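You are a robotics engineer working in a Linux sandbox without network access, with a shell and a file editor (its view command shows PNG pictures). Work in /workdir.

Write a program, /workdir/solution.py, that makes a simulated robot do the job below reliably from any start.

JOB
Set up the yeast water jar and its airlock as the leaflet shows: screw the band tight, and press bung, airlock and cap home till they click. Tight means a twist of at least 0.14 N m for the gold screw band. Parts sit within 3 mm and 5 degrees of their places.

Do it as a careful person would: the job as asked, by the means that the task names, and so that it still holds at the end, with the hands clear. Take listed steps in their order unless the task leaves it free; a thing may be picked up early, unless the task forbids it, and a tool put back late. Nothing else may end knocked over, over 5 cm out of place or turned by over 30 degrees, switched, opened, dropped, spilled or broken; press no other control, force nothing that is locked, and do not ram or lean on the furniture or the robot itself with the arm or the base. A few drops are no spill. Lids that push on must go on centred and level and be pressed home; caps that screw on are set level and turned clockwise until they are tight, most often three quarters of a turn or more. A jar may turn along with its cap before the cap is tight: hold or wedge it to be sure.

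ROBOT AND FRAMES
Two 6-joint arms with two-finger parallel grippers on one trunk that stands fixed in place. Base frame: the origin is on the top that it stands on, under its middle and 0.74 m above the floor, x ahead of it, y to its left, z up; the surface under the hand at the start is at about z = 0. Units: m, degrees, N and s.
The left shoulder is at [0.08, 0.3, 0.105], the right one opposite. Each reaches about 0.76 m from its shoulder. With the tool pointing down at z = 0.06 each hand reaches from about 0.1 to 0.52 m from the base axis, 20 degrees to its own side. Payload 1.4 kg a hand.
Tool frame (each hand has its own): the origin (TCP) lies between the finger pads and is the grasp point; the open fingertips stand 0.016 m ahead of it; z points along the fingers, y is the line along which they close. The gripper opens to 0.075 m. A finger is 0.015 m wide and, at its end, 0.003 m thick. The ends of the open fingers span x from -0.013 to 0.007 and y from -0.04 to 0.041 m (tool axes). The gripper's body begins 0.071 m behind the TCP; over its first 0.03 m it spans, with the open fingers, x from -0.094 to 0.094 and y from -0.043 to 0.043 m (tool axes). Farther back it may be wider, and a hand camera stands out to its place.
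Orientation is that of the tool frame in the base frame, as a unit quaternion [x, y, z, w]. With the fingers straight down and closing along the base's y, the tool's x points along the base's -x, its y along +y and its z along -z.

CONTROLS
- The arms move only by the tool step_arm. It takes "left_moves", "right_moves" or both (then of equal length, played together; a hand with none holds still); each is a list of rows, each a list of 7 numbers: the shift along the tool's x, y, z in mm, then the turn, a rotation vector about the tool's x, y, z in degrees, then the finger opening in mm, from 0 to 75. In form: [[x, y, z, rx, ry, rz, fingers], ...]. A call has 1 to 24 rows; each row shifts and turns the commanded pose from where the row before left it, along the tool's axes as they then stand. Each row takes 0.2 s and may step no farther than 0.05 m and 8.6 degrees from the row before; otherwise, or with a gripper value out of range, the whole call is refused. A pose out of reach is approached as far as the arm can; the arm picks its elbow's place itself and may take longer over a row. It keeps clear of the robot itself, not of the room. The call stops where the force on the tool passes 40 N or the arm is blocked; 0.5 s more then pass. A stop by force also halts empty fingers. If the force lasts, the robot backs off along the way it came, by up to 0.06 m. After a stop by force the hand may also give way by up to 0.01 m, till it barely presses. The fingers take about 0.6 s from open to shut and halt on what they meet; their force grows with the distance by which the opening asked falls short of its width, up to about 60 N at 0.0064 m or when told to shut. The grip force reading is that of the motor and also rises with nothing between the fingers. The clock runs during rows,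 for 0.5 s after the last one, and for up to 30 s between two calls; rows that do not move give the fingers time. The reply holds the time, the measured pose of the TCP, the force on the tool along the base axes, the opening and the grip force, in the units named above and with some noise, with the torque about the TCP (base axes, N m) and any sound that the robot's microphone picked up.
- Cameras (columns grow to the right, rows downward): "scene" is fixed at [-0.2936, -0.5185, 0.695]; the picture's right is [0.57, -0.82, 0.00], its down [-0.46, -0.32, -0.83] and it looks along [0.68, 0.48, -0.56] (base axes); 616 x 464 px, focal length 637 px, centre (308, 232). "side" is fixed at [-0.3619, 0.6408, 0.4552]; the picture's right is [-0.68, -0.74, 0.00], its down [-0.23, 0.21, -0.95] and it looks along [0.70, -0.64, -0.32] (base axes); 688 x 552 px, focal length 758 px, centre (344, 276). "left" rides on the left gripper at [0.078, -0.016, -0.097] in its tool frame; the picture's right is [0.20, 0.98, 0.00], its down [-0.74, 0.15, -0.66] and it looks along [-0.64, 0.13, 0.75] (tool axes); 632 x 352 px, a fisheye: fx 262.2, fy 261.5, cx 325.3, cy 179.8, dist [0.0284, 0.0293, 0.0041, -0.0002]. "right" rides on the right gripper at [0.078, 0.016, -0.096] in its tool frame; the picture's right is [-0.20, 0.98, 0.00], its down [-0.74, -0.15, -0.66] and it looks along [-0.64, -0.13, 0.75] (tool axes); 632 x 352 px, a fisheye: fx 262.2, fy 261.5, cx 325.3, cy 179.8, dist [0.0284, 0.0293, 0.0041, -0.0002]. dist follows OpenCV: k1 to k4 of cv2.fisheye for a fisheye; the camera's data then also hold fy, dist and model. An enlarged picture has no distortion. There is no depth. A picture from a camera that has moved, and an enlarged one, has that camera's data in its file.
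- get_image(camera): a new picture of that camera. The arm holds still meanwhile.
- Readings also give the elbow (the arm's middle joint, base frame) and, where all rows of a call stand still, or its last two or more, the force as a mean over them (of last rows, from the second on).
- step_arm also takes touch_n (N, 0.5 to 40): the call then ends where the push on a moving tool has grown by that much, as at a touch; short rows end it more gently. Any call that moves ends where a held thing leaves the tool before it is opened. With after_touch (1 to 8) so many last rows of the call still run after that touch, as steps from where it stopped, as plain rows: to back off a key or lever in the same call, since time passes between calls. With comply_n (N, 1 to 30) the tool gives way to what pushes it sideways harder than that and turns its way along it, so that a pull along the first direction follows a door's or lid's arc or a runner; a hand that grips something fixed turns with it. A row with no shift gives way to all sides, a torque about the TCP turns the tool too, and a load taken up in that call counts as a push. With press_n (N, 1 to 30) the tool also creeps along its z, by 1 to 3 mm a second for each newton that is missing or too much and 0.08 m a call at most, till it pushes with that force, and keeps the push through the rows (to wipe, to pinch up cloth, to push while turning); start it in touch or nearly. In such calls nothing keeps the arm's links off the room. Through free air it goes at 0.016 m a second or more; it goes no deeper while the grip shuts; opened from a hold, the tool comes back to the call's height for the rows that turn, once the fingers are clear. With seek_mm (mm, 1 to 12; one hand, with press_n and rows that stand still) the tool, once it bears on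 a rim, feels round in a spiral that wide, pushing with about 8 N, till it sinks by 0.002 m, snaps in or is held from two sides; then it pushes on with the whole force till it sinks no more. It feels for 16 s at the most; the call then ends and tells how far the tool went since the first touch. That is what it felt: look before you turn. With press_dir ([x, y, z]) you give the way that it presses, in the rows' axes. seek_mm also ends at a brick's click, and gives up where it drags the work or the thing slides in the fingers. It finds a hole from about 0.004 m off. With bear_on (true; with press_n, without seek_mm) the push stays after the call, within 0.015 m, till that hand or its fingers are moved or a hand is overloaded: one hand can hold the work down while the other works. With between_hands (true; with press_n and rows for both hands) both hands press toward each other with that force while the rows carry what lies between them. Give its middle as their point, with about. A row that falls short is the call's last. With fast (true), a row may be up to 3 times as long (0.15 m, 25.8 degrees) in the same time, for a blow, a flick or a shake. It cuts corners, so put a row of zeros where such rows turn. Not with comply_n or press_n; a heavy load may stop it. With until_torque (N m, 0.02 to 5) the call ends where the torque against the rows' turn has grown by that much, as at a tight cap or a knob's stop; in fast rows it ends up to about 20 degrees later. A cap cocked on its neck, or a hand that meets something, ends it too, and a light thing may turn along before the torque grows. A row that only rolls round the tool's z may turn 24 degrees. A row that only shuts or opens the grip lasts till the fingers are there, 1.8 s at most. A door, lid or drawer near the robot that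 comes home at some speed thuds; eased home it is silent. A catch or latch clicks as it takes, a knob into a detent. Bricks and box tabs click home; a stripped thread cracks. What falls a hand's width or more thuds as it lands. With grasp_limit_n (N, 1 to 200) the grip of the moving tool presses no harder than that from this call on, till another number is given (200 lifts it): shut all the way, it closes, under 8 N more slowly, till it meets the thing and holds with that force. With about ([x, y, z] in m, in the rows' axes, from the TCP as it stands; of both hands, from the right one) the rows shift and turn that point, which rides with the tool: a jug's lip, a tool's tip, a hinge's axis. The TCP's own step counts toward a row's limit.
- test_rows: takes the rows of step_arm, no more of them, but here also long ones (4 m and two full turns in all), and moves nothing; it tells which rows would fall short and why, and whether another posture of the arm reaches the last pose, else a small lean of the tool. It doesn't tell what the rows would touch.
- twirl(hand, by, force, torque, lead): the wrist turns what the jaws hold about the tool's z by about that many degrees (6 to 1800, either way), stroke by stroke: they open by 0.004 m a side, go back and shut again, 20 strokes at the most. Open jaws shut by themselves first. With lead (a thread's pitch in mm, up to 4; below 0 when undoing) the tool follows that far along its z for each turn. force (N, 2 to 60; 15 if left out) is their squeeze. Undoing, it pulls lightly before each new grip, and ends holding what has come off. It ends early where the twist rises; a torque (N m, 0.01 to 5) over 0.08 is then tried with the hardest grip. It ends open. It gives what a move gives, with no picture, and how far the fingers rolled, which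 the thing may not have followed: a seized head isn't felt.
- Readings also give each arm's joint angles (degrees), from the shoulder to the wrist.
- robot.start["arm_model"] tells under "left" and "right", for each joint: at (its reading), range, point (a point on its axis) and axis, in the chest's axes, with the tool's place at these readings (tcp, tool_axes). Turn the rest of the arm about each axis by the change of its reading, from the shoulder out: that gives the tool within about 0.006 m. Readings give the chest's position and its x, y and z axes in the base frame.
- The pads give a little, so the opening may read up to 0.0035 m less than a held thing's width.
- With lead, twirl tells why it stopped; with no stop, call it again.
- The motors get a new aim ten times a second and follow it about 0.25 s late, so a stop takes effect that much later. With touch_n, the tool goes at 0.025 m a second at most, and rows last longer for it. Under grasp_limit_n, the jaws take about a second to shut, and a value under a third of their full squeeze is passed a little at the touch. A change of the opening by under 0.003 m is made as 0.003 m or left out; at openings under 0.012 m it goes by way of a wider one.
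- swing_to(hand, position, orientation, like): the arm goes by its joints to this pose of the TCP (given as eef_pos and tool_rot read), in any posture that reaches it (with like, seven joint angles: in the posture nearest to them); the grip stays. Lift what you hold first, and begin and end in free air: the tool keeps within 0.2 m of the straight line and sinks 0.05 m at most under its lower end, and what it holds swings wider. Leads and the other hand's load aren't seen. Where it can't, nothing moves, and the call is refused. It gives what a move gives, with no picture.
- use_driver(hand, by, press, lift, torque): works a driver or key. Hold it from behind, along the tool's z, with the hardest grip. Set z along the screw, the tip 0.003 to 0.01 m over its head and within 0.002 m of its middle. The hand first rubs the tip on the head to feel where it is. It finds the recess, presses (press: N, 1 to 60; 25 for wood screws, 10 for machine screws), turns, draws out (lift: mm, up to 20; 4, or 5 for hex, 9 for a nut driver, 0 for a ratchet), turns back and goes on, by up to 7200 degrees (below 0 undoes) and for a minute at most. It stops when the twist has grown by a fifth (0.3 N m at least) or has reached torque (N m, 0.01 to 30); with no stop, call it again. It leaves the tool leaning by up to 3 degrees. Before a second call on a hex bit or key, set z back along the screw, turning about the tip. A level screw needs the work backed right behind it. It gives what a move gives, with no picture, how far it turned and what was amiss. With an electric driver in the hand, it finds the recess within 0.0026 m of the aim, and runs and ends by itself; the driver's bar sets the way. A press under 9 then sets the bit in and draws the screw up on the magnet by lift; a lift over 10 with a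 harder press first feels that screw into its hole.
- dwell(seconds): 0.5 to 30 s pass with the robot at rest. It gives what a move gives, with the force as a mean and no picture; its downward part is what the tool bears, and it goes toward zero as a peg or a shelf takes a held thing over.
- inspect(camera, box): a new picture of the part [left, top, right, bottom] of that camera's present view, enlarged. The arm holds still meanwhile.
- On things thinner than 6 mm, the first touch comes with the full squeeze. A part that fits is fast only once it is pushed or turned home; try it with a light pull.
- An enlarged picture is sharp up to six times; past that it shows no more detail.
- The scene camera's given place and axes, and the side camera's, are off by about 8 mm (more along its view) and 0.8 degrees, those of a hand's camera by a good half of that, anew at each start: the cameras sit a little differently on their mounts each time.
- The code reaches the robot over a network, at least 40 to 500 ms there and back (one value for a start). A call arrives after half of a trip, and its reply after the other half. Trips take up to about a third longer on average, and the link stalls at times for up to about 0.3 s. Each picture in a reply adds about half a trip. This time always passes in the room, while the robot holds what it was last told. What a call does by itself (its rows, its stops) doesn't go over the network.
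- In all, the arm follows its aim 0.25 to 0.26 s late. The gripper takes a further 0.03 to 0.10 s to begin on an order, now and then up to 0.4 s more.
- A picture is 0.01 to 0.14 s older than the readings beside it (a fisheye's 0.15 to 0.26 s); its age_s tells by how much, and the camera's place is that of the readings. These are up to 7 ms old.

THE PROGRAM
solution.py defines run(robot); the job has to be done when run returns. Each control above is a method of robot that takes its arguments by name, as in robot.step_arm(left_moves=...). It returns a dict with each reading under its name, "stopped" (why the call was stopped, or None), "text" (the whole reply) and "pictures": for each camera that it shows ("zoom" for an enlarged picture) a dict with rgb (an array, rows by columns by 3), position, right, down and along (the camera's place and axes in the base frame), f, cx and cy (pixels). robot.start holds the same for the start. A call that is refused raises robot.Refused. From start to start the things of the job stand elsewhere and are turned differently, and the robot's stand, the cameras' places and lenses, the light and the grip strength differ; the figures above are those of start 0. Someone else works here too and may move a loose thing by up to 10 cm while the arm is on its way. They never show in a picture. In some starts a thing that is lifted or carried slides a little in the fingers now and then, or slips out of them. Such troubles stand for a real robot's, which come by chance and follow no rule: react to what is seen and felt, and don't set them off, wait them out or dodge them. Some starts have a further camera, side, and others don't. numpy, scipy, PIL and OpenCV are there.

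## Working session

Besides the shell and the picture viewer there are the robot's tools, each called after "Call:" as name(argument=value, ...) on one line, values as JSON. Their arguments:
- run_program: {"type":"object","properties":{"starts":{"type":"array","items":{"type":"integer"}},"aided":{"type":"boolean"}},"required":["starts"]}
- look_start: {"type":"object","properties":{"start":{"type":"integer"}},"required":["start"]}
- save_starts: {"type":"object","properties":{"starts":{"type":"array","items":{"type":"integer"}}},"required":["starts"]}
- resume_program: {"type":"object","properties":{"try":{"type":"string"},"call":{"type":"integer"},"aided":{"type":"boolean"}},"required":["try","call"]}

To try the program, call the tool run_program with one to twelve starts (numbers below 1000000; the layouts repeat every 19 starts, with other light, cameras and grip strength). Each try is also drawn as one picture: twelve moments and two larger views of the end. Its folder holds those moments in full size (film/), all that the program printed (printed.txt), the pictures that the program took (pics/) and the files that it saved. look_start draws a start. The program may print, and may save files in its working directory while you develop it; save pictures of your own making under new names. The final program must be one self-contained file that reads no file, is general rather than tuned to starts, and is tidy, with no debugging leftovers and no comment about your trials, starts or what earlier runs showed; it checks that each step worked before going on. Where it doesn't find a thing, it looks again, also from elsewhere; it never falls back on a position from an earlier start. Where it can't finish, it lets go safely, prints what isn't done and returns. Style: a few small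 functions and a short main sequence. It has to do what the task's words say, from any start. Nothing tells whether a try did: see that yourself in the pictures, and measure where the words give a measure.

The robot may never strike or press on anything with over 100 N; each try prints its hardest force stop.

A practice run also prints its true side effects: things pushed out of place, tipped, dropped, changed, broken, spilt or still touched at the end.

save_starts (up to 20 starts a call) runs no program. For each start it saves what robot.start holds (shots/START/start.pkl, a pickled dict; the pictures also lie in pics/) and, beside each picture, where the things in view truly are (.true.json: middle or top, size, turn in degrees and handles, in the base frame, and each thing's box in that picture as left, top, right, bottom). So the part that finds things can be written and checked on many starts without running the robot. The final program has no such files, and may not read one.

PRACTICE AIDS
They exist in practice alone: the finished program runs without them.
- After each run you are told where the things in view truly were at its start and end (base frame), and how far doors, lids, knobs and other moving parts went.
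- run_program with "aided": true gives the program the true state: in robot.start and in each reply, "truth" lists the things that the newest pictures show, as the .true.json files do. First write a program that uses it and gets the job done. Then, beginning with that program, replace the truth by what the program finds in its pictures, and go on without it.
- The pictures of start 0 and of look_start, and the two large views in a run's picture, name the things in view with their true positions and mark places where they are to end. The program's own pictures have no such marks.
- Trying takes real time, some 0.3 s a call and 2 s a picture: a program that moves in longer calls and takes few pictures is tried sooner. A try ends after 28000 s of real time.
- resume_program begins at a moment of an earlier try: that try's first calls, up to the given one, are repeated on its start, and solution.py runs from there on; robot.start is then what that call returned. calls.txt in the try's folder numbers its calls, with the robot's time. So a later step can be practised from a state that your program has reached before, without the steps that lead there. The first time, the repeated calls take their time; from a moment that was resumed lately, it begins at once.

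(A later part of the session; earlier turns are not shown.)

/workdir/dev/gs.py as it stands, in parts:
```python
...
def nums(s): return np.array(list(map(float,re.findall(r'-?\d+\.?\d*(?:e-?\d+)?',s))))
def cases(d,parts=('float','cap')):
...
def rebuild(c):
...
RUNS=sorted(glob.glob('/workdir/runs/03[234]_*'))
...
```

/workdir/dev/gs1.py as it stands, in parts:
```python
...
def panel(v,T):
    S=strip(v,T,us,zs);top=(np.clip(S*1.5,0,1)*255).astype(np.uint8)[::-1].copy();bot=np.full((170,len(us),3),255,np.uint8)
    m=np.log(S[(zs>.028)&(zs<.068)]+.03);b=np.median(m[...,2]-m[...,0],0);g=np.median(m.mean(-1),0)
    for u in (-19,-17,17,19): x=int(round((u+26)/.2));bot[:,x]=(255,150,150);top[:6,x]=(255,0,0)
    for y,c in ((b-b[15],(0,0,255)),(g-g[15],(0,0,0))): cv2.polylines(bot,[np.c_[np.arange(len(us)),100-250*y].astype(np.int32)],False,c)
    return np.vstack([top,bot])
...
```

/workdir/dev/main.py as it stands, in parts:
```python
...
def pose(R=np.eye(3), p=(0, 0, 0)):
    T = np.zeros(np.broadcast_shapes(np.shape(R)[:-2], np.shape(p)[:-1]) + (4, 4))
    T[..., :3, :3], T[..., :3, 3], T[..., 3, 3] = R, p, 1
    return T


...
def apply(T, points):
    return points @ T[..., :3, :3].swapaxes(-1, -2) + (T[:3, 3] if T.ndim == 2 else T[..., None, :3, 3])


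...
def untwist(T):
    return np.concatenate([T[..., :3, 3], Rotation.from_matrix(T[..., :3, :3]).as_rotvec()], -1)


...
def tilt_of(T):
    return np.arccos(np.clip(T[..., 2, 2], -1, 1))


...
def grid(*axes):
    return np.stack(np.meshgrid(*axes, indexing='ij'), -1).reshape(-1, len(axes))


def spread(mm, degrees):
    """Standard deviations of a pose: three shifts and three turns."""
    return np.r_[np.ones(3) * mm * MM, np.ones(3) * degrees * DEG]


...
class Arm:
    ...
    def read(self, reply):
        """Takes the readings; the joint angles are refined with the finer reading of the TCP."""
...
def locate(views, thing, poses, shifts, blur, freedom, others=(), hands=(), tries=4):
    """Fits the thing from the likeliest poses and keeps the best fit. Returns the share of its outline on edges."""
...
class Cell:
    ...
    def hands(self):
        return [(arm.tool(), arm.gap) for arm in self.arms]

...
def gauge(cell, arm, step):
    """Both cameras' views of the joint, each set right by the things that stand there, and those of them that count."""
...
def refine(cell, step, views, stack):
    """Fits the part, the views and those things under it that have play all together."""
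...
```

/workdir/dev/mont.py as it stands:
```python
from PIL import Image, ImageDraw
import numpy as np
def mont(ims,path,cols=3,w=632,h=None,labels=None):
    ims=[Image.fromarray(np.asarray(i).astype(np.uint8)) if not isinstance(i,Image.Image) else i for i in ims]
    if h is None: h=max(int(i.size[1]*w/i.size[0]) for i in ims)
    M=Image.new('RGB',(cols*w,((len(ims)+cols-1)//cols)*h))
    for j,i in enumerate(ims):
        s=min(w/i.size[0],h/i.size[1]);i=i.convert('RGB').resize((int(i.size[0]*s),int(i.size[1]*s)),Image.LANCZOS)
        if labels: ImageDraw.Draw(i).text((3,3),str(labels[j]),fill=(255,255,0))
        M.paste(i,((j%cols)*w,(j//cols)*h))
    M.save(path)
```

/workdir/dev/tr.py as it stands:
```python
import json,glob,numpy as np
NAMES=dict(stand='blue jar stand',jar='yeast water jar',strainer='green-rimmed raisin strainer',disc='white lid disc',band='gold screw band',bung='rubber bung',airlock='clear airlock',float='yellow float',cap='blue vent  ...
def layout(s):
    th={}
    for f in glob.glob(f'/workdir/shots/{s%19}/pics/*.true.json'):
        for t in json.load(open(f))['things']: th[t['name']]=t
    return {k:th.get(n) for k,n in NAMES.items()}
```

Call:
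run_program(starts=[1020,1022,1015], aided=true)

```text
start 1020: the program ran to its end; ended at 1392 s after 836 calls; force stops 0; side effects: none; picture: runs/041_start1020/film.png
truly, at the start (base frame, m): blue jar stand middle [0.337, 0.036, 0.032], turned 88.0 degrees; yeast water jar middle [0.506, 0.339, 0.075], turned -14.0 degrees; green-rimmed raisin strainer middle [0.257, 0.265, 0.027], turned -178.0 degrees; white lid disc middle [0.31, 0.33, 0.022], turned -90.0 degrees; yellow float middle [0.21, -0.211, 0.03], turned -82.0 degrees; gold screw band middle [0.373, 0.157, 0.022], turned -79.0 degrees; rubber bung middle [0.277, 0.134, 0.024], turned 75.0 degrees; clear airlock middle [0.494, 0.007, 0.031], turned -77.0 degrees; blue vent cap middle [0.37, -0.24, 0.018], turned 38.0 degrees; airlock rest middle [0.41, -0.095, 0.023], turned -90.0 degrees; airlock board middle [0.37, 0.07, 0.006], turned -90.0 degrees; airlock leaflet middle [0.645, -0.17, 0.133], turned -90.0 degrees; napkin middle [0.548, -0.566, 0.026], its own corners [[0.475, -0.494, 0.001], [0.531, -0.618, 0.001], [0.5, -0.659, 0.01], [0.69, -0.5, 0.003]], 23% lying open; dark trug handle middle [0.425, 0.69, 0.008], turned -90.0 degrees
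truly, at the end (base frame, m): blue jar stand middle [0.337, 0.036, 0.032], turned 88.0 degrees; yeast water jar middle [0.337, 0.036, 0.087], turned -4.0 degrees; green-rimmed raisin strainer middle [0.338, 0.036, 0.141], turned 103.0 degrees; white lid disc middle [0.339, 0.035, 0.159], turned -162.0 degrees; yellow float middle [0.339, 0.034, 0.206], turned -41.0 degrees; gold screw band middle [0.337, 0.036, 0.151], turned 132.0 degrees; rubber bung middle [0.339, 0.035, 0.168], turned 89.0 degrees; clear airlock middle [0.339, 0.035, 0.198], turned 90.0 degrees; blue vent cap middle [0.339, 0.035, 0.232], turned 58.0 degrees; dark trug handle middle [0.425, 0.69, 0.008], turned -90.0 degrees; napkin middle [0.548, -0.566, 0.026], its own corners [[0.475, -0.494, 0.001], [0.531, -0.618, 0.001], [0.5, -0.659, 0.01], [0.69, -0.5, 0.003]], 23% lying open
Done.

start 1022: the program ran to its end; ended at 1553 s after 932 calls; force stops 0; side effects: none; picture: runs/041_start1022/film.png
truly, at the start (base frame, m): blue jar stand middle [0.342, 0.013, 0.032], turned -166.0 degrees; yeast water jar middle [0.477, 0.094, 0.075], turned 5.0 degrees; green-rimmed raisin strainer middle [0.229, 0.199, 0.027], turned 19.0 degrees; white lid disc middle [0.328, 0.168, 0.022], turned 6.0 degrees; yellow float middle [0.202, -0.015, 0.03], turned 164.0 degrees; gold screw band middle [0.48, 0.324, 0.022], turned 100.0 degrees; rubber bung middle [0.272, -0.103, 0.024], turned 87.0 degrees; clear airlock middle [0.506, -0.106, 0.031], turned 53.0 degrees; blue vent cap middle [0.401, -0.35, 0.018], turned 93.0 degrees; airlock rest middle [0.41, -0.145, 0.023], turned -90.0 degrees; airlock leaflet middle [0.645, -0.22, 0.133], turned -90.0 degrees; airlock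 board middle [0.37, 0.02, 0.006], turned -90.0 degrees; dark trug handle middle [0.425, 0.64, 0.008], turned -90.0 degrees; napkin middle [0.548, -0.616, 0.026], its own corners [[0.475, -0.544, 0.001], [0.531, -0.668, 0.001], [0.5, -0.709, 0.01], [0.69, -0.55, 0.003]], 23% lying open; trug middle [0.593, 0.642, 0.065], turned -92.0 degrees
truly, at the end (base frame, m): blue jar stand middle [0.342, 0.013, 0.032], turned -166.0 degrees; yeast water jar middle [0.342, 0.013, 0.087], turned -78.0 degrees; green-rimmed raisin strainer middle [0.341, 0.013, 0.141], turned -35.0 degrees; white lid disc middle [0.342, 0.013, 0.159], turned -40.0 degrees; yellow float middle [0.343, 0.009, 0.206], turned 146.0 degrees; gold screw band middle [0.342, 0.013, 0.151], turned -156.0 degrees; rubber bung middle [0.342, 0.013, 0.168], turned 124.0 degrees; clear airlock middle [0.342, 0.013, 0.198], turned -84.0 degrees; blue vent cap middle [0.342, 0.013, 0.232], turned 138.0 degrees; dark trug handle middle [0.425, 0.64, 0.008], turned -90.0 degrees; napkin middle [0.548, -0.616, 0.026], its own corners [[0.475, -0.544, 0.001], [0.531, -0.668, 0.001], [0.5, -0.709, 0.01], [0.69, -0.55, 0.003]], 23% lying open; airlock rest middle [0.41, -0.145, 0.023], turned -90.0 degrees; trug middle [0.593, 0.642, 0.065], turned -92.0 degrees
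disc: the disc is not where it was
Not done: float

start 1015: the program ran to its end; ended at 1209 s after 818 calls; force stops 0; side effects: none; picture: runs/041_start1015/film.png
truly, at the start (base frame, m): blue jar stand middle [0.382, 0.215, 0.032], turned 94.0 degrees; yeast water jar middle [0.435, 0.346, 0.075], turned 74.0 degrees; green-rimmed raisin strainer middle [0.221, 0.157, 0.027], turned 12.0 degrees; white lid disc middle [0.328, 0.373, 0.022], turned 59.0 degrees; yellow float middle [0.228, -0.067, 0.03], turned -45.0 degrees; gold screw band middle [0.424, 0.477, 0.022], turned 82.0 degrees; rubber bung middle [0.291, -0.016, 0.024], turned 165.0 degrees; clear airlock middle [0.463, 0.103, 0.031], turned 82.0 degrees; blue vent cap middle [0.439, -0.147, 0.018], turned 148.0 degrees; airlock board middle [0.37, 0.17, 0.006], turned -90.0 degrees; airlock rest middle [0.41, 0.005, 0.023], turned -90.0 degrees; napkin middle [0.548, -0.466, 0.026], its own corners [[0.475, -0.394, 0.001], [0.531, -0.518, 0.001], [0.5, -0.559, 0.01], [0.69, -0.4, 0.003]], 23% lying open; airlock leaflet middle [0.645, -0.07, 0.133], turned -90.0 degrees
truly, at the end (base frame, m): blue jar stand middle [0.382, 0.215, 0.032], turned 94.0 degrees; yeast water jar middle [0.382, 0.215, 0.087], turned 92.0 degrees; green-rimmed raisin strainer middle [0.383, 0.215, 0.141], turned 9.0 degrees; white lid disc middle [0.383, 0.214, 0.159], turned 29.0 degrees; yellow float middle [0.383, 0.214, 0.206], turned 7.0 degrees; gold screw band middle [0.382, 0.215, 0.151], turned -131.0 degrees; rubber bung middle [0.383, 0.214, 0.168], turned -149.0 degrees; clear airlock middle [0.383, 0.214, 0.198], turned 175.0 degrees; blue vent cap middle [0.383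, 0.214, 0.232], turned 175.0 degrees; napkin middle [0.548, -0.466, 0.026], its own corners [[0.475, -0.394, 0.001], [0.531, -0.518, 0.001], [0.5, -0.559, 0.01], [0.69, -0.4, 0.003]], 23% lying open; airlock board middle [0.37, 0.17, 0.006], turned -90.0 degrees; dark trug handle middle [0.425, 0.79, 0.008], turned -90.0 degrees
Done.
```

```bash
cd /workdir; cp dev/final_040.py solution.py; for s in 1022 1020 1015; do sed -n '/CHECKPOINT float/,/CHECKPOINT cap/p' runs/041_start$s/log.txt | grep -v "show" | cut -c1-170; done
```

```text
CHECKPOINT float call 739 t 1242.2
plan float 4.32 right 40.0 45.0 31.0 0
pregrasp 0.68 [ 0.15 -0.13 -2.46  0.23 -0.03  0.1 ] [ 61.43 -30.2  143.09  21.9   -4.    -4.04] 1.0
sunk [ 3.04 -0.18  3.19 -0.11  1.76  0.35] [ 0.2   0.04 -4.4 ]
gripped 23.6 [ 3.23 -0.18  3.32 -0.12  1.81  0.36]
 gauge right [-0.48 -2.81  1.57] [0.36 0.6  0.47]
 gauge left [ 0.12  0.87 -1.2 ] [0.42 0.5  0.39]
 rough 0.38 0.46
 refine [0.49 0.39 0.54 0.43] on base [ 1.76  2.17 87.46 -3.96  4.64 89.8 ]
 measure [ 1.74 -1.44  2.02  0.46  5.26 -0.02] 23.6
 gauge right [-1.13 -2.09  1.04] [0.35 0.59 0.5 ]
 gauge left [ 1.27  1.53 -0.67] [0.61 0.5  0.42]
 refine [0.46 0.5  0.57 0.43] on base [-0.41 -2.03 79.85  2.29 -2.46 89.99]
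 measure [ 0.77  0.42 -0.01 -0.23 -2.58 -0.04] 23.6
 gauge right [-0.66 -2.27  1.4 ] [0.44 0.49 0.44]
 gauge left [ 1.75  1.15 -1.63] [0.45 0.49 0.44]
 refine [0.41 0.38 0.54 0.46] on base [ 1.   -3.6  84.24 -0.21 -4.62 89.78]
 measure [ 0.29 -0.95  0.13 -2.84 -1.21  0.01] 23.6
 gauge right [-0.58 -2.89  0.9 ] [0.39 0.62 0.46]
 gauge left [ 1.48  1.37 -0.9 ] [0.63 0.58 0.39]
 refine [0.5  0.52 0.58 0.43] on base [ 0.43 -4.3  83.72  1.41 -1.77 89.6 ]
 measure [ 0.36 -0.32 -0.26  0.28 -0.72  0.01] 23.6
dip [ 0.08  1.02 71.21] 75.0 [-1.   0.2 -0.9]
bear 0 53.0 [ 0.6  -0.24 51.85 -0.18 -0.02 -0.  ] [0.8 1.6 2.8] 23.5 5.52 False
 gauge right [-0.26 -1.79  0.46] [0.4  0.59 0.43]
 gauge left [ 2.    0.88 -1.84] [0.47 0.5  0.52]
 refine [0.42 0.42 0.56 0.48] on base [-0.63  0.31 50.12 -0.02 -0.37 89.47]
 measure [-0.12  0.88 -0.7  -0.07 -0.26  0.01] 23.5
 gauge right [ 0.14 -1.07  0.57] [0.54 0.44 0.45]
 gauge left [1.78 1.71 0.69] [0.48 0.48 0.44]
 refine [0.57 0.57 0.48 0.45] on base [-1.08 -0.09 51.92  2.28  1.26 89.36]
 measure [ 0.56  0.97  0.77  2.8  -0.26 -0.08] 23.6
 gauge right [-0.44 -1.21  0.49] [0.42 0.47 0.44]
 gauge left [0.82 1.66 0.2 ] [0.55 0.48 0.43]
 refine [0.63 0.37 0.46 0.44] on base [-0.35 -0.66 53.15  0.85  0.29 89.52]
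 measure [-0.54  0.37 -0.04  0.16 -0.29 -0.02] 23.6
 gauge right [-2.12 -0.89  1.4 ] [0.44 0.56 0.45]
 gauge left [ 0.8   2.06 -0.15] [0.66 0.48 0.48]
 refine [0.53 0.41 0.49 0.49] on base [ 2.42 -2.35 27.54  0.67  0.34 89.74]
check float [3.37 1.54 0.68] True True
   truth bung [342.  13. 169.] 1 believed [341.12  14.61 169.42] 0.0
   truth airlock [342.  12. 198.] 1 believed [341.12  14.61 199.42] 0.0
   truth float [343.   9. 206.] 1 believed [341.28  11.05 206.95] 0.68
CHECKPOINT cap call 842 t 1399.5
CHECKPOINT float call 670 t 1112.6
plan float 4.69 left 40.0 45.0 31.0 0
pregrasp 0.71 [-2.22  2.29 -2.25  0.57  0.73  2.7 ] [-72.34  18.31  98.74  10.95  11.45  10.54] 1.0
sunk [ 0.88 -0.78  0.55  0.14  0.24 -0.36] [-0.81  0.11 -1.01]
gripped 23.8 [ 1.27 -0.79  0.87  0.15  0.29 -0.37]
 gauge left [-0.09  1.78  0.9 ] [0.26 0.38 0.38]
 gauge right [-1.64 -2.35  1.17] [0.52 0.57 0.41]
 rough 0.69 0.7
 refine [0.7  0.35 0.53 0.4 ] on base [  -0.98    0.06   91.81   -0.71    0.23 -126.22]
 measure [-0.41  1.   -0.18 -0.33 -0.18 -0.05] 23.8
 gauge left [0.74 0.91 0.01] [0.22 0.39 0.43]
 gauge right [-1.88 -2.42  1.2 ] [0.47 0.59 0.41]
 rough 0.6 0.59
 refine [0.59 0.3  0.52 0.45] on base [   1.6     1.78   83.44   -1.13   -0.92 -126.37]
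 measure [ 0.66 -0.16 -1.08  0.17  0.03 -0.01] 23.8
 gauge left [ 0.31  0.64 -0.01] [0.26 0.43 0.44]
 gauge right [-1.41 -2.46  1.32] [0.44 0.56 0.41]
 refine [0.58 0.32 0.54 0.44] on base [   1.62    2.76   83.56   -1.26   -0.53 -126.23]
 measure [-0.42 -0.56  0.26 -0.11 -0.01 -0.08] 23.8
dip [-0.54 -0.21 71.12] 75.0 [-0.2  0.9 -0.3]
bear 0 53.0 [-0.74 -0.18 54.34  0.05  0.07 -0.  ] [ 0.6 -1.   2. ] 23.8 3.03 False
 gauge left [0.13 1.12 1.17] [0.3  0.43 0.41]
 gauge right [-0.28 -0.22  0.69] [0.38 0.48 0.33]
 refine [0.7  0.34 0.44 0.37] on base [  -0.23   -0.56   54.57    0.42    0.15 -126.22]
 measure [-0.11  0.26  0.33 -0.02  0.44 -0.07] 23.8
 gauge left [0.54 1.52 1.58] [0.07 0.45 0.36]
 gauge right [-0.49 -0.9   0.49] [0.24 0.5  0.28]
 refine [0.68 0.25 0.49 0.34] on base [   0.07   -0.79   53.59    0.93    0.19 -126.25]
 measure [ 0.02  0.49  0.19 -0.    0.16 -0.02] 23.8
 gauge left [0.66 1.4  1.39] [0.3  0.44 0.39]
 gauge right [-0.44 -0.67  0.43] [0.36 0.48 0.31]
 refine [0.65 0.34 0.45 0.38] on base [  -0.38   -0.22   53.63    0.99    0.16 -126.42]
 measure [ 0.2   0.13  0.02  0.25  0.   -0.04] 23.8
 gauge left [ 0.41  1.19 -0.33] [0.25 0.62 0.42]
 gauge right [-0.42 -0.96  0.3 ] [0.38 0.52 0.26]
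 refine [0.6  0.34 0.51 0.35] on base [  -0.91   -0.37   26.59   -0.41   -0.24 -126.51]
check float [0.98 0.59 0.39] True True
   truth bung [338.  36. 169.] 0 believed [332.58  53.59 169.41] 0.01
   truth airlock [338.  36. 198.] 0 believed [332.58  53.59 199.41] 0.01
   truth float [339.  35. 206.] 0 believed [332.8   52.73 206.  ] 0.39
CHECKPOINT cap call 758 t 1258.8
CHECKPOINT float call 670 t 989.6
plan float 4.3 left 40.0 45.0 31.0 0
pregrasp 0.73 [-0.82  0.34 -2.75  0.1   0.38  3.37] [-62.14  -9.09 129.43  12.72   9.16   5.13] 1.0
sunk [ 0.31 -0.15  0.18 -0.05  0.78 -0.12] [-0.17  0.03 -0.34]
gripped 23.8 [ 1.36 -0.13  0.99 -0.04  0.98 -0.13]
 gauge left [-0.72  0.99  1.85] [0.44 0.58 0.46]
 gauge right [ 1.08 -1.78 -0.49] [0.34 0.46 0.32]
 rough 0.36 0.56
 refine [0.55 0.39 0.54 0.42] on base [ 3.87 -0.01 90.78 -0.03  1.87 -0.14]
 measure [2.07 0.33 1.23 0.04 2.02 0.06] 23.8
 gauge left [-0.42  1.72  1.24] [0.48 0.67 0.37]
 gauge right [ 1.69 -0.88 -0.81] [0.32 0.48 0.45]
 refine [0.57 0.42 0.56 0.43] on base [-3.67  0.48 81.82 -0.03 -1.16 -0.07]
 measure [ 0.21  0.72 -0.94 -0.17  0.18  0.05] 23.8
 gauge left [-1.07  1.29  1.09] [0.53 0.66 0.4 ]
 gauge right [1.79 0.06 0.02] [0.39 0.41 0.46]
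 refine [0.5  0.39 0.54 0.46] on base [-2.71 -0.57 82.5   0.02 -1.41 -0.13]
 measure [-0.09 -0.53 -0.1   0.15  0.01  0.06] 23.8
dip [ 1.27 -0.08 71.5 ] 75.0 [-0.6 -0.3 -0.7]
bear 0 53.0 [ 0.07 -0.08 53.07  0.08  0.13 -0.  ] [ 1.5 -1.2  1.7] 23.8 2.27 False
 gauge left [-0.57  1.41  0.27] [0.52 0.63 0.43]
 gauge right [ 1.73 -0.27  0.34] [0.41 0.43 0.48]
 refine [0.53 0.45 0.52 0.43] on base [ 1.61  0.06 52.76 -0.08  0.1  -0.2 ]
 measure [-0.11  0.05 -1.03 -0.18  0.34  0.07] 23.8
 gauge left [-0.2   1.41  0.55] [0.54 0.59 0.4 ]
 gauge right [1.73 0.06 0.1 ] [0.41 0.46 0.52]
 refine [0.52 0.43 0.51 0.47] on base [ 0.44  0.06 52.24  0.04 -0.05 -0.16]
 measure [ 0.38  0.08  0.35  0.13 -0.32  0.03] 23.8
 gauge left [-0.25  1.29  0.56] [0.52 0.59 0.43]
 gauge right [2.06 0.04 0.26] [0.39 0.45 0.49]
 rough 0.39 0.52
 refine [0.52 0.47 0.53 0.45] on base [ 0.05 -0.18 52.72 -0.07  0.22 -0.11]
 measure [-0.18 -0.12 -0.07 -0.1   0.32  0.05] 23.8
 gauge left [ 0.7   1.44 -0.16] [0.33 0.57 0.44]
 gauge right [ 1.75 -1.43 -0.29] [0.32 0.54 0.4 ]
 refine [0.55 0.28 0.57 0.42] on base [-0.83 -0.13 26.87  0.22  0.16 -0.14]
check float [0.84 0.87 0.28] True True
   truth bung [381. 215. 168.] 0 believed [379.98 221.63 169.4 ] 0.01
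   truth airlock [381. 215. 198.] 0 believed [379.97 221.63 199.4 ] 0.01
   truth float [381. 215. 206.] 0 believed [379.17 221.65 206.27] 0.28
CHECKPOINT cap call 749 t 1101.3
```

```bash
cd /workdir/dev; cat > gs2.py <<'E'
from gs1 import *
ims=[];lab=[]
C=cases('/workdir/runs/041_start1020',['float'])
def both(c,tag):
    cell,step,views=rebuild(c);first=[v.pose.copy() for v in views]
    V,firm=gauge(cell,views[0].arm,step)
    locate(views,step.part,[step.part.pose],grid(*[np.arange(-3,3.1,.75)]*3)*MM,2,spread(3,3),cell.stack,cell.hands())
    refine(cell,step,views,firm)
    print(tag,untwist(inv(step.base.pose)@step.part.pose)/spread(1,1),*[untwist(inv(T)@v.pose)/spread(1,1) for T,v in zip(first,views)])
    for v in views: ims.append(panel(v,cell.airlock.pose));lab.append(tag)
for i,c in enumerate(C): both(c,'41 %d'%i)
for a,b,k in [(765,768,3),(779,781,4),(790,792,5),(797,799,-1)]:
    c=dict(C[k],pair=[('left','/workdir/runs/040_start1020/pics/%d_zoom.png'%a,0),('right','/workdir/runs/040_start1020/pics/%d_zoom.png'%b,0)]);both(c,'40 %d'%a)
mont(ims,'/tmp/m.png',cols=6,w=261,labels=lab)
E
python3 gs2.py
```

```text
41 0 [  -1.     0.1   91.8   -0.7    0.2 -126.3] [ 1.2  1.4 -0.9  0.   0.  -0.4] [-1.4  0.6 -3.7 -0.1  0.   0.3]
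41 1 [   1.6    1.8   83.5   -1.1   -0.9 -126.4] [ 1.7  0.3  0.  -0.   0.  -0.1] [-0.4  0.3 -4.  -0.1  0.   0.3]
41 2 [   1.6    2.8   83.5   -1.2   -0.5 -126.2] [ 1.4  0.2 -0.  -0.1 -0.  -0.2] [-0.8  0.5 -4.1 -0.1  0.   0.4]
41 3 [  -0.3   -0.7   54.5    0.7    0.2 -126.3] [ 0.7  1.6  0.1  0.4  0.1 -0.2] [ 0.6 -0.5 -1.2 -0.1  0.   0.1]
41 4 [   0.1   -0.8   53.6    1.     0.2 -126.2] [ 2.   2.   0.2  0.3  0.  -0.3] [ 0.5 -0.3 -1.3 -0.   0.   0.2]
41 5 [  -0.4   -0.3   53.6    1.1    0.2 -126.4] [ 1.7  2.   0.5  0.4  0.  -0.1] [ 0.6 -0.3 -1.2 -0.   0.   0.1]
41 6 [  -0.9   -0.4   26.6   -0.4   -0.2 -126.5] [ 1.8  0.1  0.2  0.1  0.  -0.2] [ 0.7 -0.6 -0.7 -0.1  0.   0.1]
40 765 [  -0.4   -2.7   55.     0.3    0.3 -126.2] [ 2.8  1.5 -0.9  0.1  0.  -0.1] [ 2.1 -1.  -2.5 -0.3  0.  -0.1]
40 779 [  -0.6   -0.2   54.3    0.5    1.  -126.2] [ 2.6  1.6 -1.   0.1  0.  -0.2] [ 2.4 -1.2 -2.4 -0.3  0.1 -0.2]
40 790 [  -0.1   -0.3   52.9    1.4    1.1 -126.4] [ 2.3  0.9 -1.8 -0.2 -0.  -0.2] [ 2.6 -1.  -2.4 -0.3  0.  -0.1]
40 797 [  -0.5   -0.6   26.8   -0.4   -0.3 -126.5] [ 1.3 -0.1 -0.6 -0.  -0.  -0. ] [ 2.7 -1.1 -4.  -0.5  0.  -0.1]
```

View /tmp/m.png

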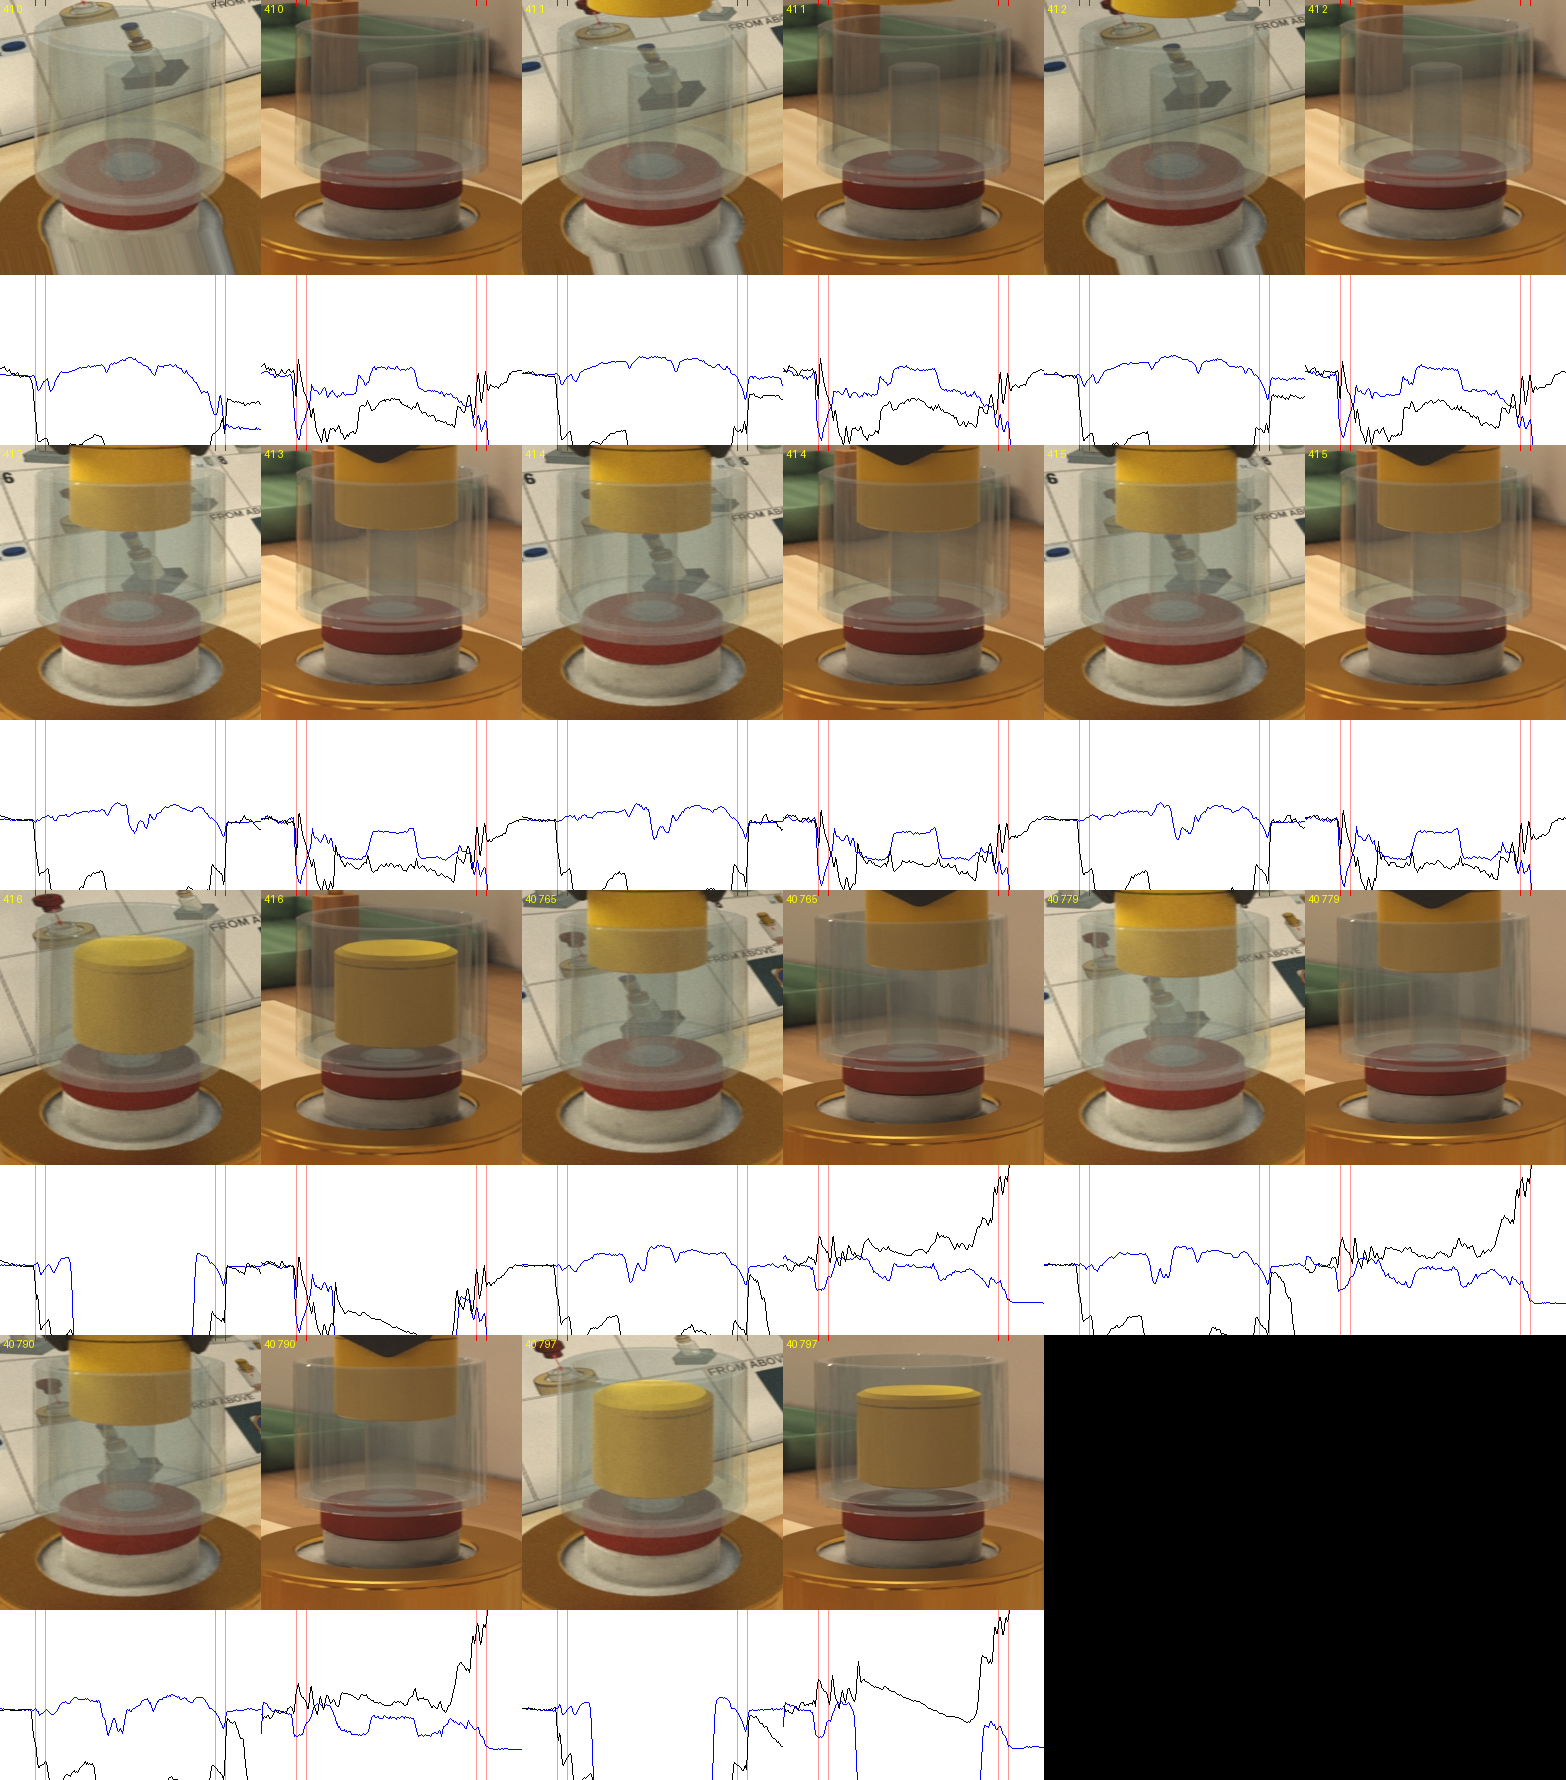

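```bash
cd /workdir/dev; cat > gs3.py <<'E'
from gs1 import *
def track(c,tag,ims=None,lab=None):
    cell,step,views=rebuild(c);fl=cell.float;cell.stack.remove(fl)
    V,firm=gauge(cell,views[0].arm,step)
    s=locate(views,fl,[cell.airlock.pose@pose(p=.026*UP)],grid(*[np.arange(-4,4.1,.5)]*2,[-1,0,1])*MM,2,spread(2,2),[*cell.stack,step.part],cell.hands())
    fit(views,[fl,*firm],{fl:spread(3,3),**{v:spread(1,.2) for v in views}},[*cell.stack,step.part],cell.hands(),(3,2,2))
    T=inv(cell.airlock.pose)@fl.pose
    if ims is not None:
        for v in views: ims.append(panel(v,cell.airlock.pose)[:275]);lab.append(tag)
    return np.r_[cell.airlock.pose[:3,:3]@apply(T,fl.middle)*1e3,tilt_of(T)/DEG,s*10]
if __name__=='__main__':
  ims=[];lab=[]
  for s,ns in [(1020,[(828,830),(844,846),(853,855),(867,869),(886,888)]),(1015,[(874,876),(886,888),(896,898),(914,916)]),(1022,[(904,906),(919,921),(933,935),(950,952)])]:
    C=cases('/workdir/runs/041_start%d'%s,['cap'])
    for i,c in enumerate(C): print(41,s,i,c['on'][:3],track(c,''))
    for j,n in enumerate(ns):
        c=C[-1] if j==len(ns)-1 else C[-2] if j==len(ns)-2 else C[1]
        c=dict(c,pair=[(p[0],'/workdir/runs/040_start%d/pics/%d_zoom.png'%(s,a),0) for p,a in zip(c['pair'],n)]);print(40,s,n,track(c,'%d %d'%(s,n[0]),ims,lab))
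  mont(ims,'/tmp/m.png',cols=6,w=261,labels=lab)
E
python3 gs3.py; sed -n '/CHECKPOINT cap/,$p' ../runs/041_start1020/log.txt | grep -v "show\|gauge" | cut -c1-170
```

```text
41 1020 0 [ 0.9 -0.3 87.4] [ 0.1 -0.8 44.1  0.1  5.4]
41 1020 1 [ 2.4  3.1 85.8] [ 0.4 -0.9 43.9  0.3  6.5]
41 1020 2 [ 1.9  2.  83.2] [ 0.3 -0.9 44.2  0.5  6.5]
41 1020 3 [ 0.2 -0.4 66.3] [ 0.6 -1.2 43.9  0.3  7. ]
41 1020 4 [ 0.1  0.1 64.9] [ 0.5 -1.1 43.8  0.2  7. ]
40 1020 (828, 830) [ 0.7 -0.7 44.2  0.1  5.5]
40 1020 (844, 846) [ 0.9 -0.8 44.1  0.3  6.2]
40 1020 (853, 855) [ 1.  -0.8 44.   0.2  6.2]
40 1020 (867, 869) [ 1.4 -1.4 43.8  0.3  7.5]
40 1020 (886, 888) [ 1.3 -1.3 43.6  0.3  6.7]
41 1015 0 [ 3.1  0.2 88.7] [-0.5 -0.4 44.4  0.9  4.8]
41 1015 1 [-3.3 -0.1 82.7] [-0.5 -0.3 44.3  0.9  4.7]
41 1015 2 [ 0.4  0.2 66.5] [ 0.5 -0.  44.   0.4  5.9]
41 1015 3 [-0.2  0.3 65. ] [ 0.4 -0.2 44.   0.5  5.7]
40 1015 (874, 876) [ 0.2 -0.6 44.5  0.6  5.1]
40 1015 (886, 888) [ 0.8 -0.8 44.1  0.4  6.3]
40 1015 (896, 898) [ 1.4 -1.  44.   0.5  6.8]
40 1015 (914, 916) [ 1.4 -0.7 43.9  0.6  6.1]
41 1022 0 [-1.   3.5 90.7] [ 0.2 -3.5 45.1  1.2  5.4]
41 1022 1 [-0.1 -3.2 80.6] [ 0.1 -3.5 44.9  0.7  5.7]
41 1022 2 [ 1.  -3.1 80.4] [ 0.2 -3.5 44.8  0.9  5.8]
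41 1022 3 [-0.5 -2.8 80.9] [ 0.1 -3.5 44.7  0.9  6.4]
41 1022 4 [-0.1  0.5 66.6] [ 0.4 -3.4 43.7  0.3  5.5]
41 1022 5 [-0.2  0.1 64.9] [ 0.3 -3.7 44.   0.2  7.1]
40 1022 (904, 906) [-2.9  1.  44.1  0.6  6.1]
40 1022 (919, 921) [-3.   1.3 44.2  0.6  5.4]
40 1022 (933, 935) [-2.9  1.2 44.   0.2  6.3]
40 1022 (950, 952) [-3.   1.3 44.   0.4  7.5]
CHECKPOINT cap call 758 t 1258.8
plan cap 3.98 left 61.0 40.0 6.5 0
pregrasp 0.88 [-2.96  0.77 -0.96  0.01  0.37 -0.01] [-61.18  42.49  61.73  27.64   2.67   0.96] 1.0
sunk [ 3.34  0.1   2.58  0.41  0.95 -0.11] [-0.39  0.83 -4.13]
gripped 43.8 [ 2.36  0.11  2.66  0.41  0.83 -0.1 ]
 rough 0.53 0.54
 refine [0.53 0.3  0.5  0.4 ] on base [   0.94   -0.26   87.41   -1.69   -0.64 -126.13]
 measure [-1.57  0.67 -0.18 -0.05 -1.4  -0.24] 43.8
 refine [0.7  0.27 0.48 0.39] on base [   2.43    3.08   85.84    0.57    1.08 -125.62]
 measure [-0.38  0.13 -0.09 -0.13  1.43  0.58] 43.8
 refine [0.68 0.3  0.52 0.39] on base [   1.88    2.01   83.16   -1.33    0.03 -125.76]
 measure [ 0.11  0.44  0.25 -0.1   0.17  0.07] 43.8
dip [-1.23 -0.93 68.16] 75.0 [-1.5  1.2 -1. ]
bear 0 65.0 [ 1.01  1.02 66.78 -0.21 -0.02 -0.  ] [ 0.5 -1.2  2.3] 43.8 3.11 False
 refine [0.71 0.21 0.41 0.47] on base [   0.2    -0.42   66.32   -0.19   -0.53 -125.77]
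 measure [-1.32 -0.42 -0.35  0.56 -0.31  0.04] 43.8
bear 2 65.0 [ 0.19 -0.13 64.7  -0.01 -0.02 -0.  ] [0.4 0.2 1.3] 43.8 13.62 False
press 3.5 [-0.04 -0.11 64.29 -0.01  0.05  0.  ] [ 1.1 -0.9  1.8] 43.2 16.99 False
press 5.0 [-0.36 -0.09 64.19 -0.    0.11  0.  ] [0.6 0.4 4.3] 43.2 23.18 False
press 6.5 [-0.83 -0.46 63.65 -0.09  0.23  0.  ] [0.1 0.  5. ] 43.2 29.04 False
press 8.0 [-1.05 -0.44 63.14 -0.09  0.31  0.  ] [-0.2  0.3  5.7] 43.2 34.42 False
press 9.5 [-1.45 -0.75 63.06 -0.21  0.38  0.  ] [1.3 0.2 6.9] 43.2 40.18 False
press 11.0 [-1.99 -0.73 62.47 -0.2   0.58  0.  ] [-1.2  1.7  7.6] 43.2 45.56 False
press 12.5 [-2.09 -1.02 62.21 -0.27  0.64  0.  ] [-0.6  0.3 10.2] 43.2 50.58 False
press 14.0 [-2.81 -0.97 61.54 -0.25  0.89  0.  ] [-0.2  0.9 10.5] 43.2 56.44 False
press 15.5 [-3.18 -1.36 60.42 -0.34  1.14  0.  ] [-1.5  0.8 10.8] 43.2 59.7 True
 refine [0.72 0.25 0.46 0.46] on base [   0.09    0.1    64.88    0.29   -0.19 -125.53]
check cap [ 0.14 -0.12  0.28] True True
   truth airlock [339.  35. 198.] 0 believed [332.58  53.59 199.41] 0.01
   truth float [339.  34. 206.] 0 believed [332.89  52.66 205.41] 0.01
   truth cap [339.  35. 232.] 0 believed [332.48  53.66 232.79] 0.28
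cpu 198 t 1392.0
```

View /tmp/m.png

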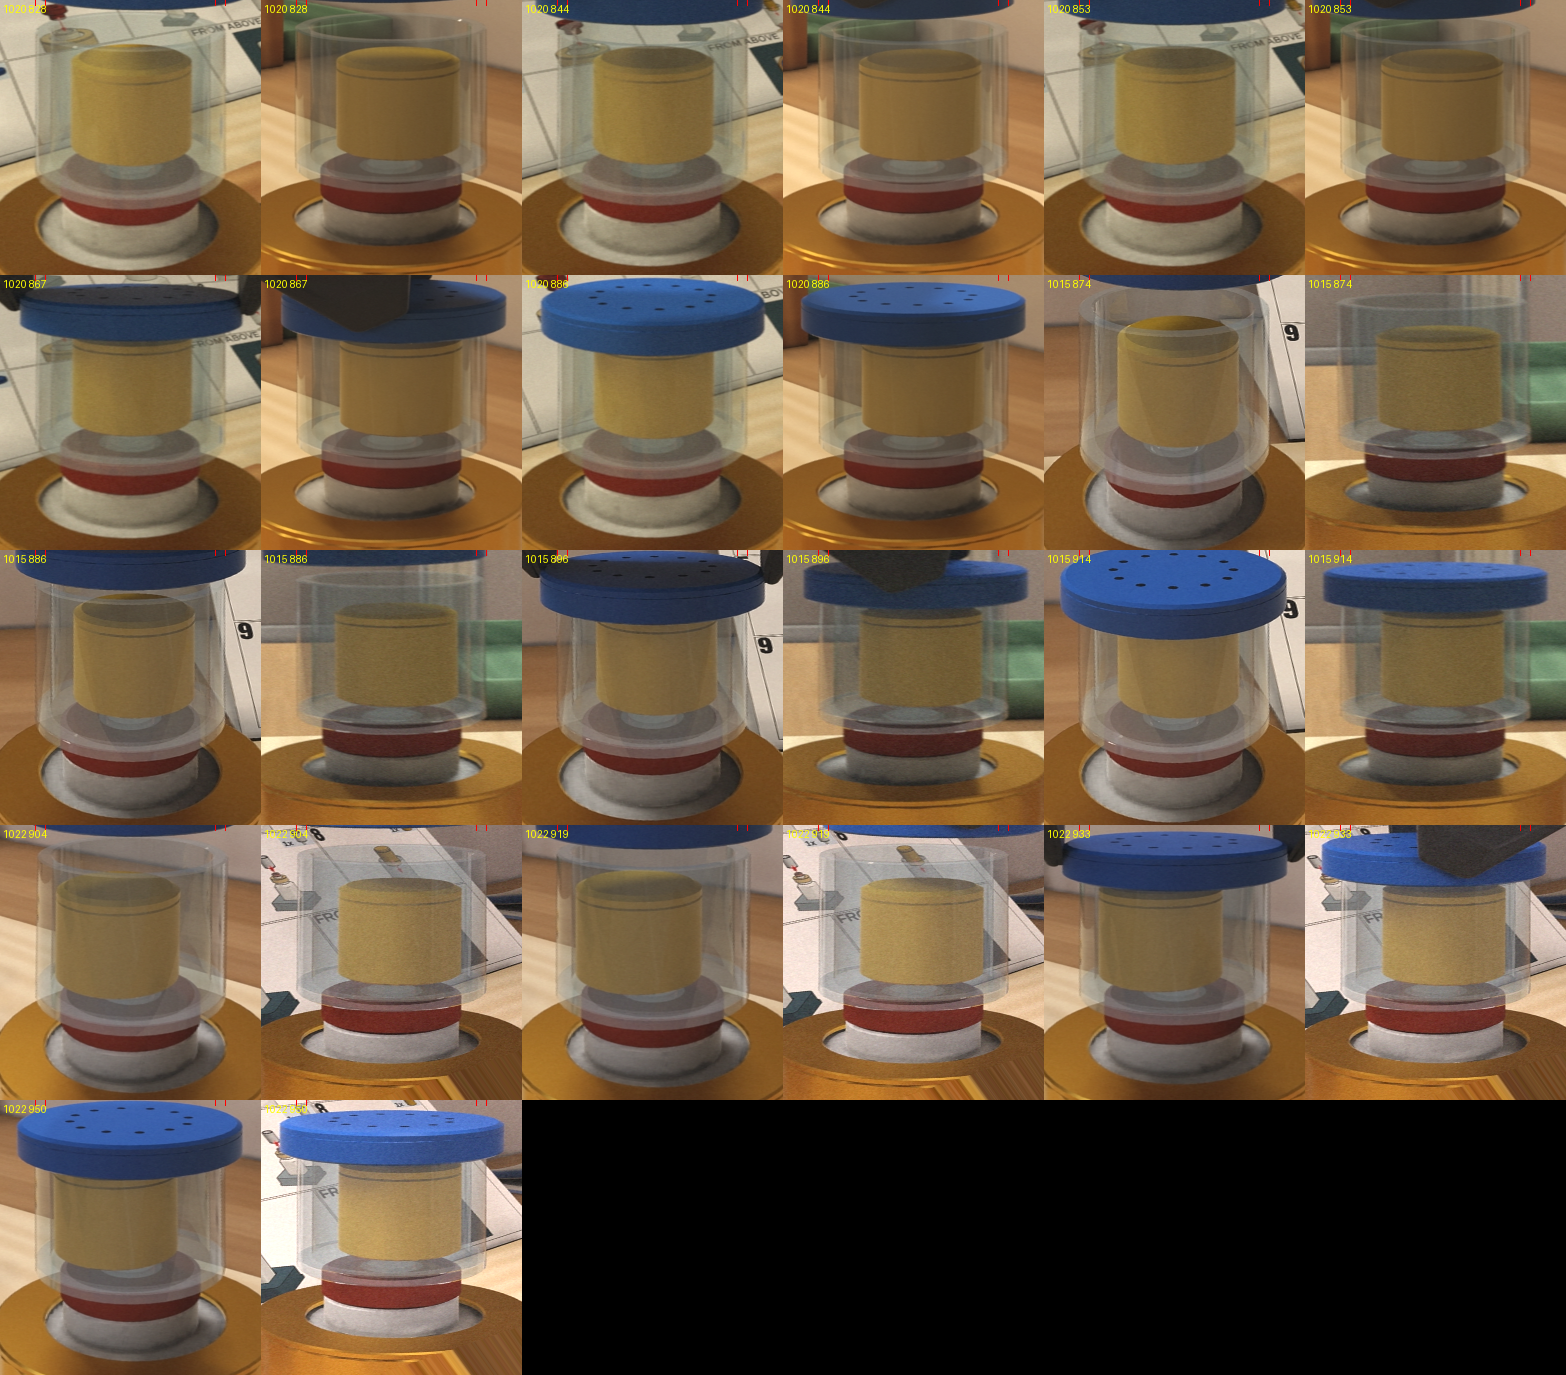

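```bash
cd /workdir/dev; cat > gs4.py <<'E'
from gs1 import *
tips=np.array([[7,0,16],[-4,0,16]])*MM
for d in RUNS+sorted(glob.glob('/workdir/runs/041_*')):
    C=cases(d,['float'])
    if len(C)<2 or C[-1]['held']: continue
    L=open(d+'/log.txt').read().split('CHECKPOINT float')[1].splitlines()
    gr=nums([l for l in L if l.startswith('sunk')][0])[-1]
    R=[]
    for c in C[-2:]:
        cell,step,views=rebuild(c);V,firm=gauge(cell,views[0].arm,step)
        locate(views,step.part,[step.part.pose],grid(*[np.arange(-3,3.1,.75)]*3)*MM,2,spread(3,3),cell.stack,cell.hands());refine(cell,step,views,firm)
        R.append((inv(step.base.pose)@step.part.pose,inv(step.base.pose)@views[0].pose@inv(views[0].arm.eye())))
    (A,T),(B,_)=R;drift=(apply(B,step.part.middle)-apply(A,step.part.middle))*1e3;y=T[:3,1];x=np.cross(y,UP)
    print(d[14:],'tilt %3.0f sunk %4.1f clear %4.1f foot %.1f'%(np.arccos(-T[2,2])/DEG,gr,apply(T,tips)[:,2].min()*1e3-75,A[2,3]*1e3),'drift ahead %4.1f across %4.1f'%(drift@x,drift@y),'final %.1f'%(norm(apply(B,step.part.middle)[:2])*1e3), 'pretilt %.1f %.1f'%(A[:3,2]@x/DEG,A[:3,2]@y/DEG))
E
python3 gs4.py
```

```text
032_start152 tilt  46 sunk -1.6 clear  1.0 foot 52.4 drift ahead -0.7 across -0.7 final 0.2 pretilt 0.8 1.0
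032_start153 tilt  90 sunk  0.2 clear  5.7 foot 53.6 drift ahead -0.3 across  2.0 final 0.8 pretilt 0.1 -3.3
032_start156 tilt  50 sunk  0.5 clear  2.7 foot 52.5 drift ahead  0.4 across  0.2 final 2.5 pretilt -1.1 -0.6
032_start161 tilt  45 sunk  0.0 clear  6.6 foot 52.9 drift ahead -1.0 across  0.3 final 0.8 pretilt -0.7 -0.3
032_start162 tilt  55 sunk -0.7 clear  2.1 foot 53.3 drift ahead -0.0 across  0.3 final 0.9 pretilt 0.4 -0.6
032_start163 tilt  49 sunk  0.7 clear  3.1 foot 52.9 drift ahead  0.8 across  0.6 final 1.0 pretilt 0.7 -0.5
032_start164 tilt  43 sunk -1.0 clear -2.1 foot 49.7 drift ahead -1.2 across  0.8 final 1.0 pretilt 1.1 0.3
032_start165 tilt  44 sunk  0.7 clear  1.9 foot 52.5 drift ahead  0.2 across -0.7 final 0.6 pretilt 0.3 -0.0
032_start167 tilt  45 sunk  0.4 clear  3.1 foot 52.4 drift ahead -1.0 across  0.8 final 0.8 pretilt 0.0 -0.2
032_start168 tilt  94 sunk -1.8 clear  5.8 foot 52.5 drift ahead -0.4 across -0.2 final 0.5 pretilt -4.3 -3.2
032_start170 tilt  92 sunk -0.1 clear  5.8 foot 53.4 drift ahead -0.9 across  0.4 final 0.9 pretilt -1.9 -0.3
033_start171 tilt  45 sunk  0.3 clear  3.6 foot 52.9 drift ahead -0.3 across -1.2 final 0.5 pretilt -0.5 0.6
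033_start179 tilt  46 sunk -0.5 clear  0.4 foot 53.1 drift ahead -1.4 across  0.3 final 0.6 pretilt 0.7 -0.3
033_start185 tilt  56 sunk  0.3 clear  4.4 foot 53.7 drift ahead -0.6 across -0.3 final 0.3 pretilt -0.4 -0.3
033_start187 tilt  90 sunk -0.1 clear  7.0 foot 53.5 drift ahead -0.9 across -1.6 final 0.7 pretilt -0.9 3.4
033_start188 tilt  44 sunk  0.3 clear  4.5 foot 53.4 drift ahead  0.5 across -0.9 final 0.7 pretilt 1.1 0.7
034_start173 tilt  50 sunk  1.2 clear  3.5 foot 52.3 drift ahead  0.4 across  0.4 final 0.8 pretilt 0.1 -0.9
034_start174 tilt  44 sunk  0.1 clear  2.5 foot 53.3 drift ahead -0.8 across -0.4 final 0.8 pretilt 0.2 0.3
034_start175 tilt  52 sunk  1.0 clear  1.6 foot 53.2 drift ahead -1.1 across -0.4 final 0.6 pretilt 1.0 -0.3
034_start176 tilt  91 sunk  0.7 clear  5.9 foot 53.5 drift ahead -0.1 across  1.9 final 1.5 pretilt -0.2 -1.7
034_start177 tilt  44 sunk  0.1 clear  1.5 foot 52.5 drift ahead  0.1 across -0.2 final 0.1 pretilt 0.1 -0.1
034_start191 tilt  88 sunk  0.7 clear  5.7 foot 53.1 drift ahead -0.2 across  1.8 final 0.4 pretilt 0.2 -4.2
034_start193 tilt  44 sunk -0.3 clear  0.9 foot 52.9 drift ahead  0.2 across -0.7 final 0.5 pretilt 0.6 0.6
034_start195 tilt  90 sunk -0.6 clear  4.2 foot 52.9 drift ahead -0.5 across  1.4 final 0.8 pretilt -0.3 -0.6
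034_start202 tilt  46 sunk  0.3 clear  3.0 foot 53.1 drift ahead -0.3 across  1.4 final 1.2 pretilt 0.5 -0.6
034_start204 tilt  56 sunk  0.8 clear  4.8 foot 53.1 drift ahead  1.0 across -0.0 final 0.8 pretilt 0.8 -0.3
041_start1015 tilt  47 sunk -0.3 clear  1.7 foot 52.6 drift ahead -0.9 across  0.0 final 0.8 pretilt 0.1 -0.2
041_start1020 tilt  44 sunk -1.0 clear  2.8 foot 53.6 drift ahead  0.1 across -0.2 final 0.9 pretilt 0.8 -0.4
041_start1022 tilt  44 sunk -4.4 clear -2.6 foot 53.3 drift ahead -1.6 across -3.2 final 3.6 pretilt -0.8 0.0
```

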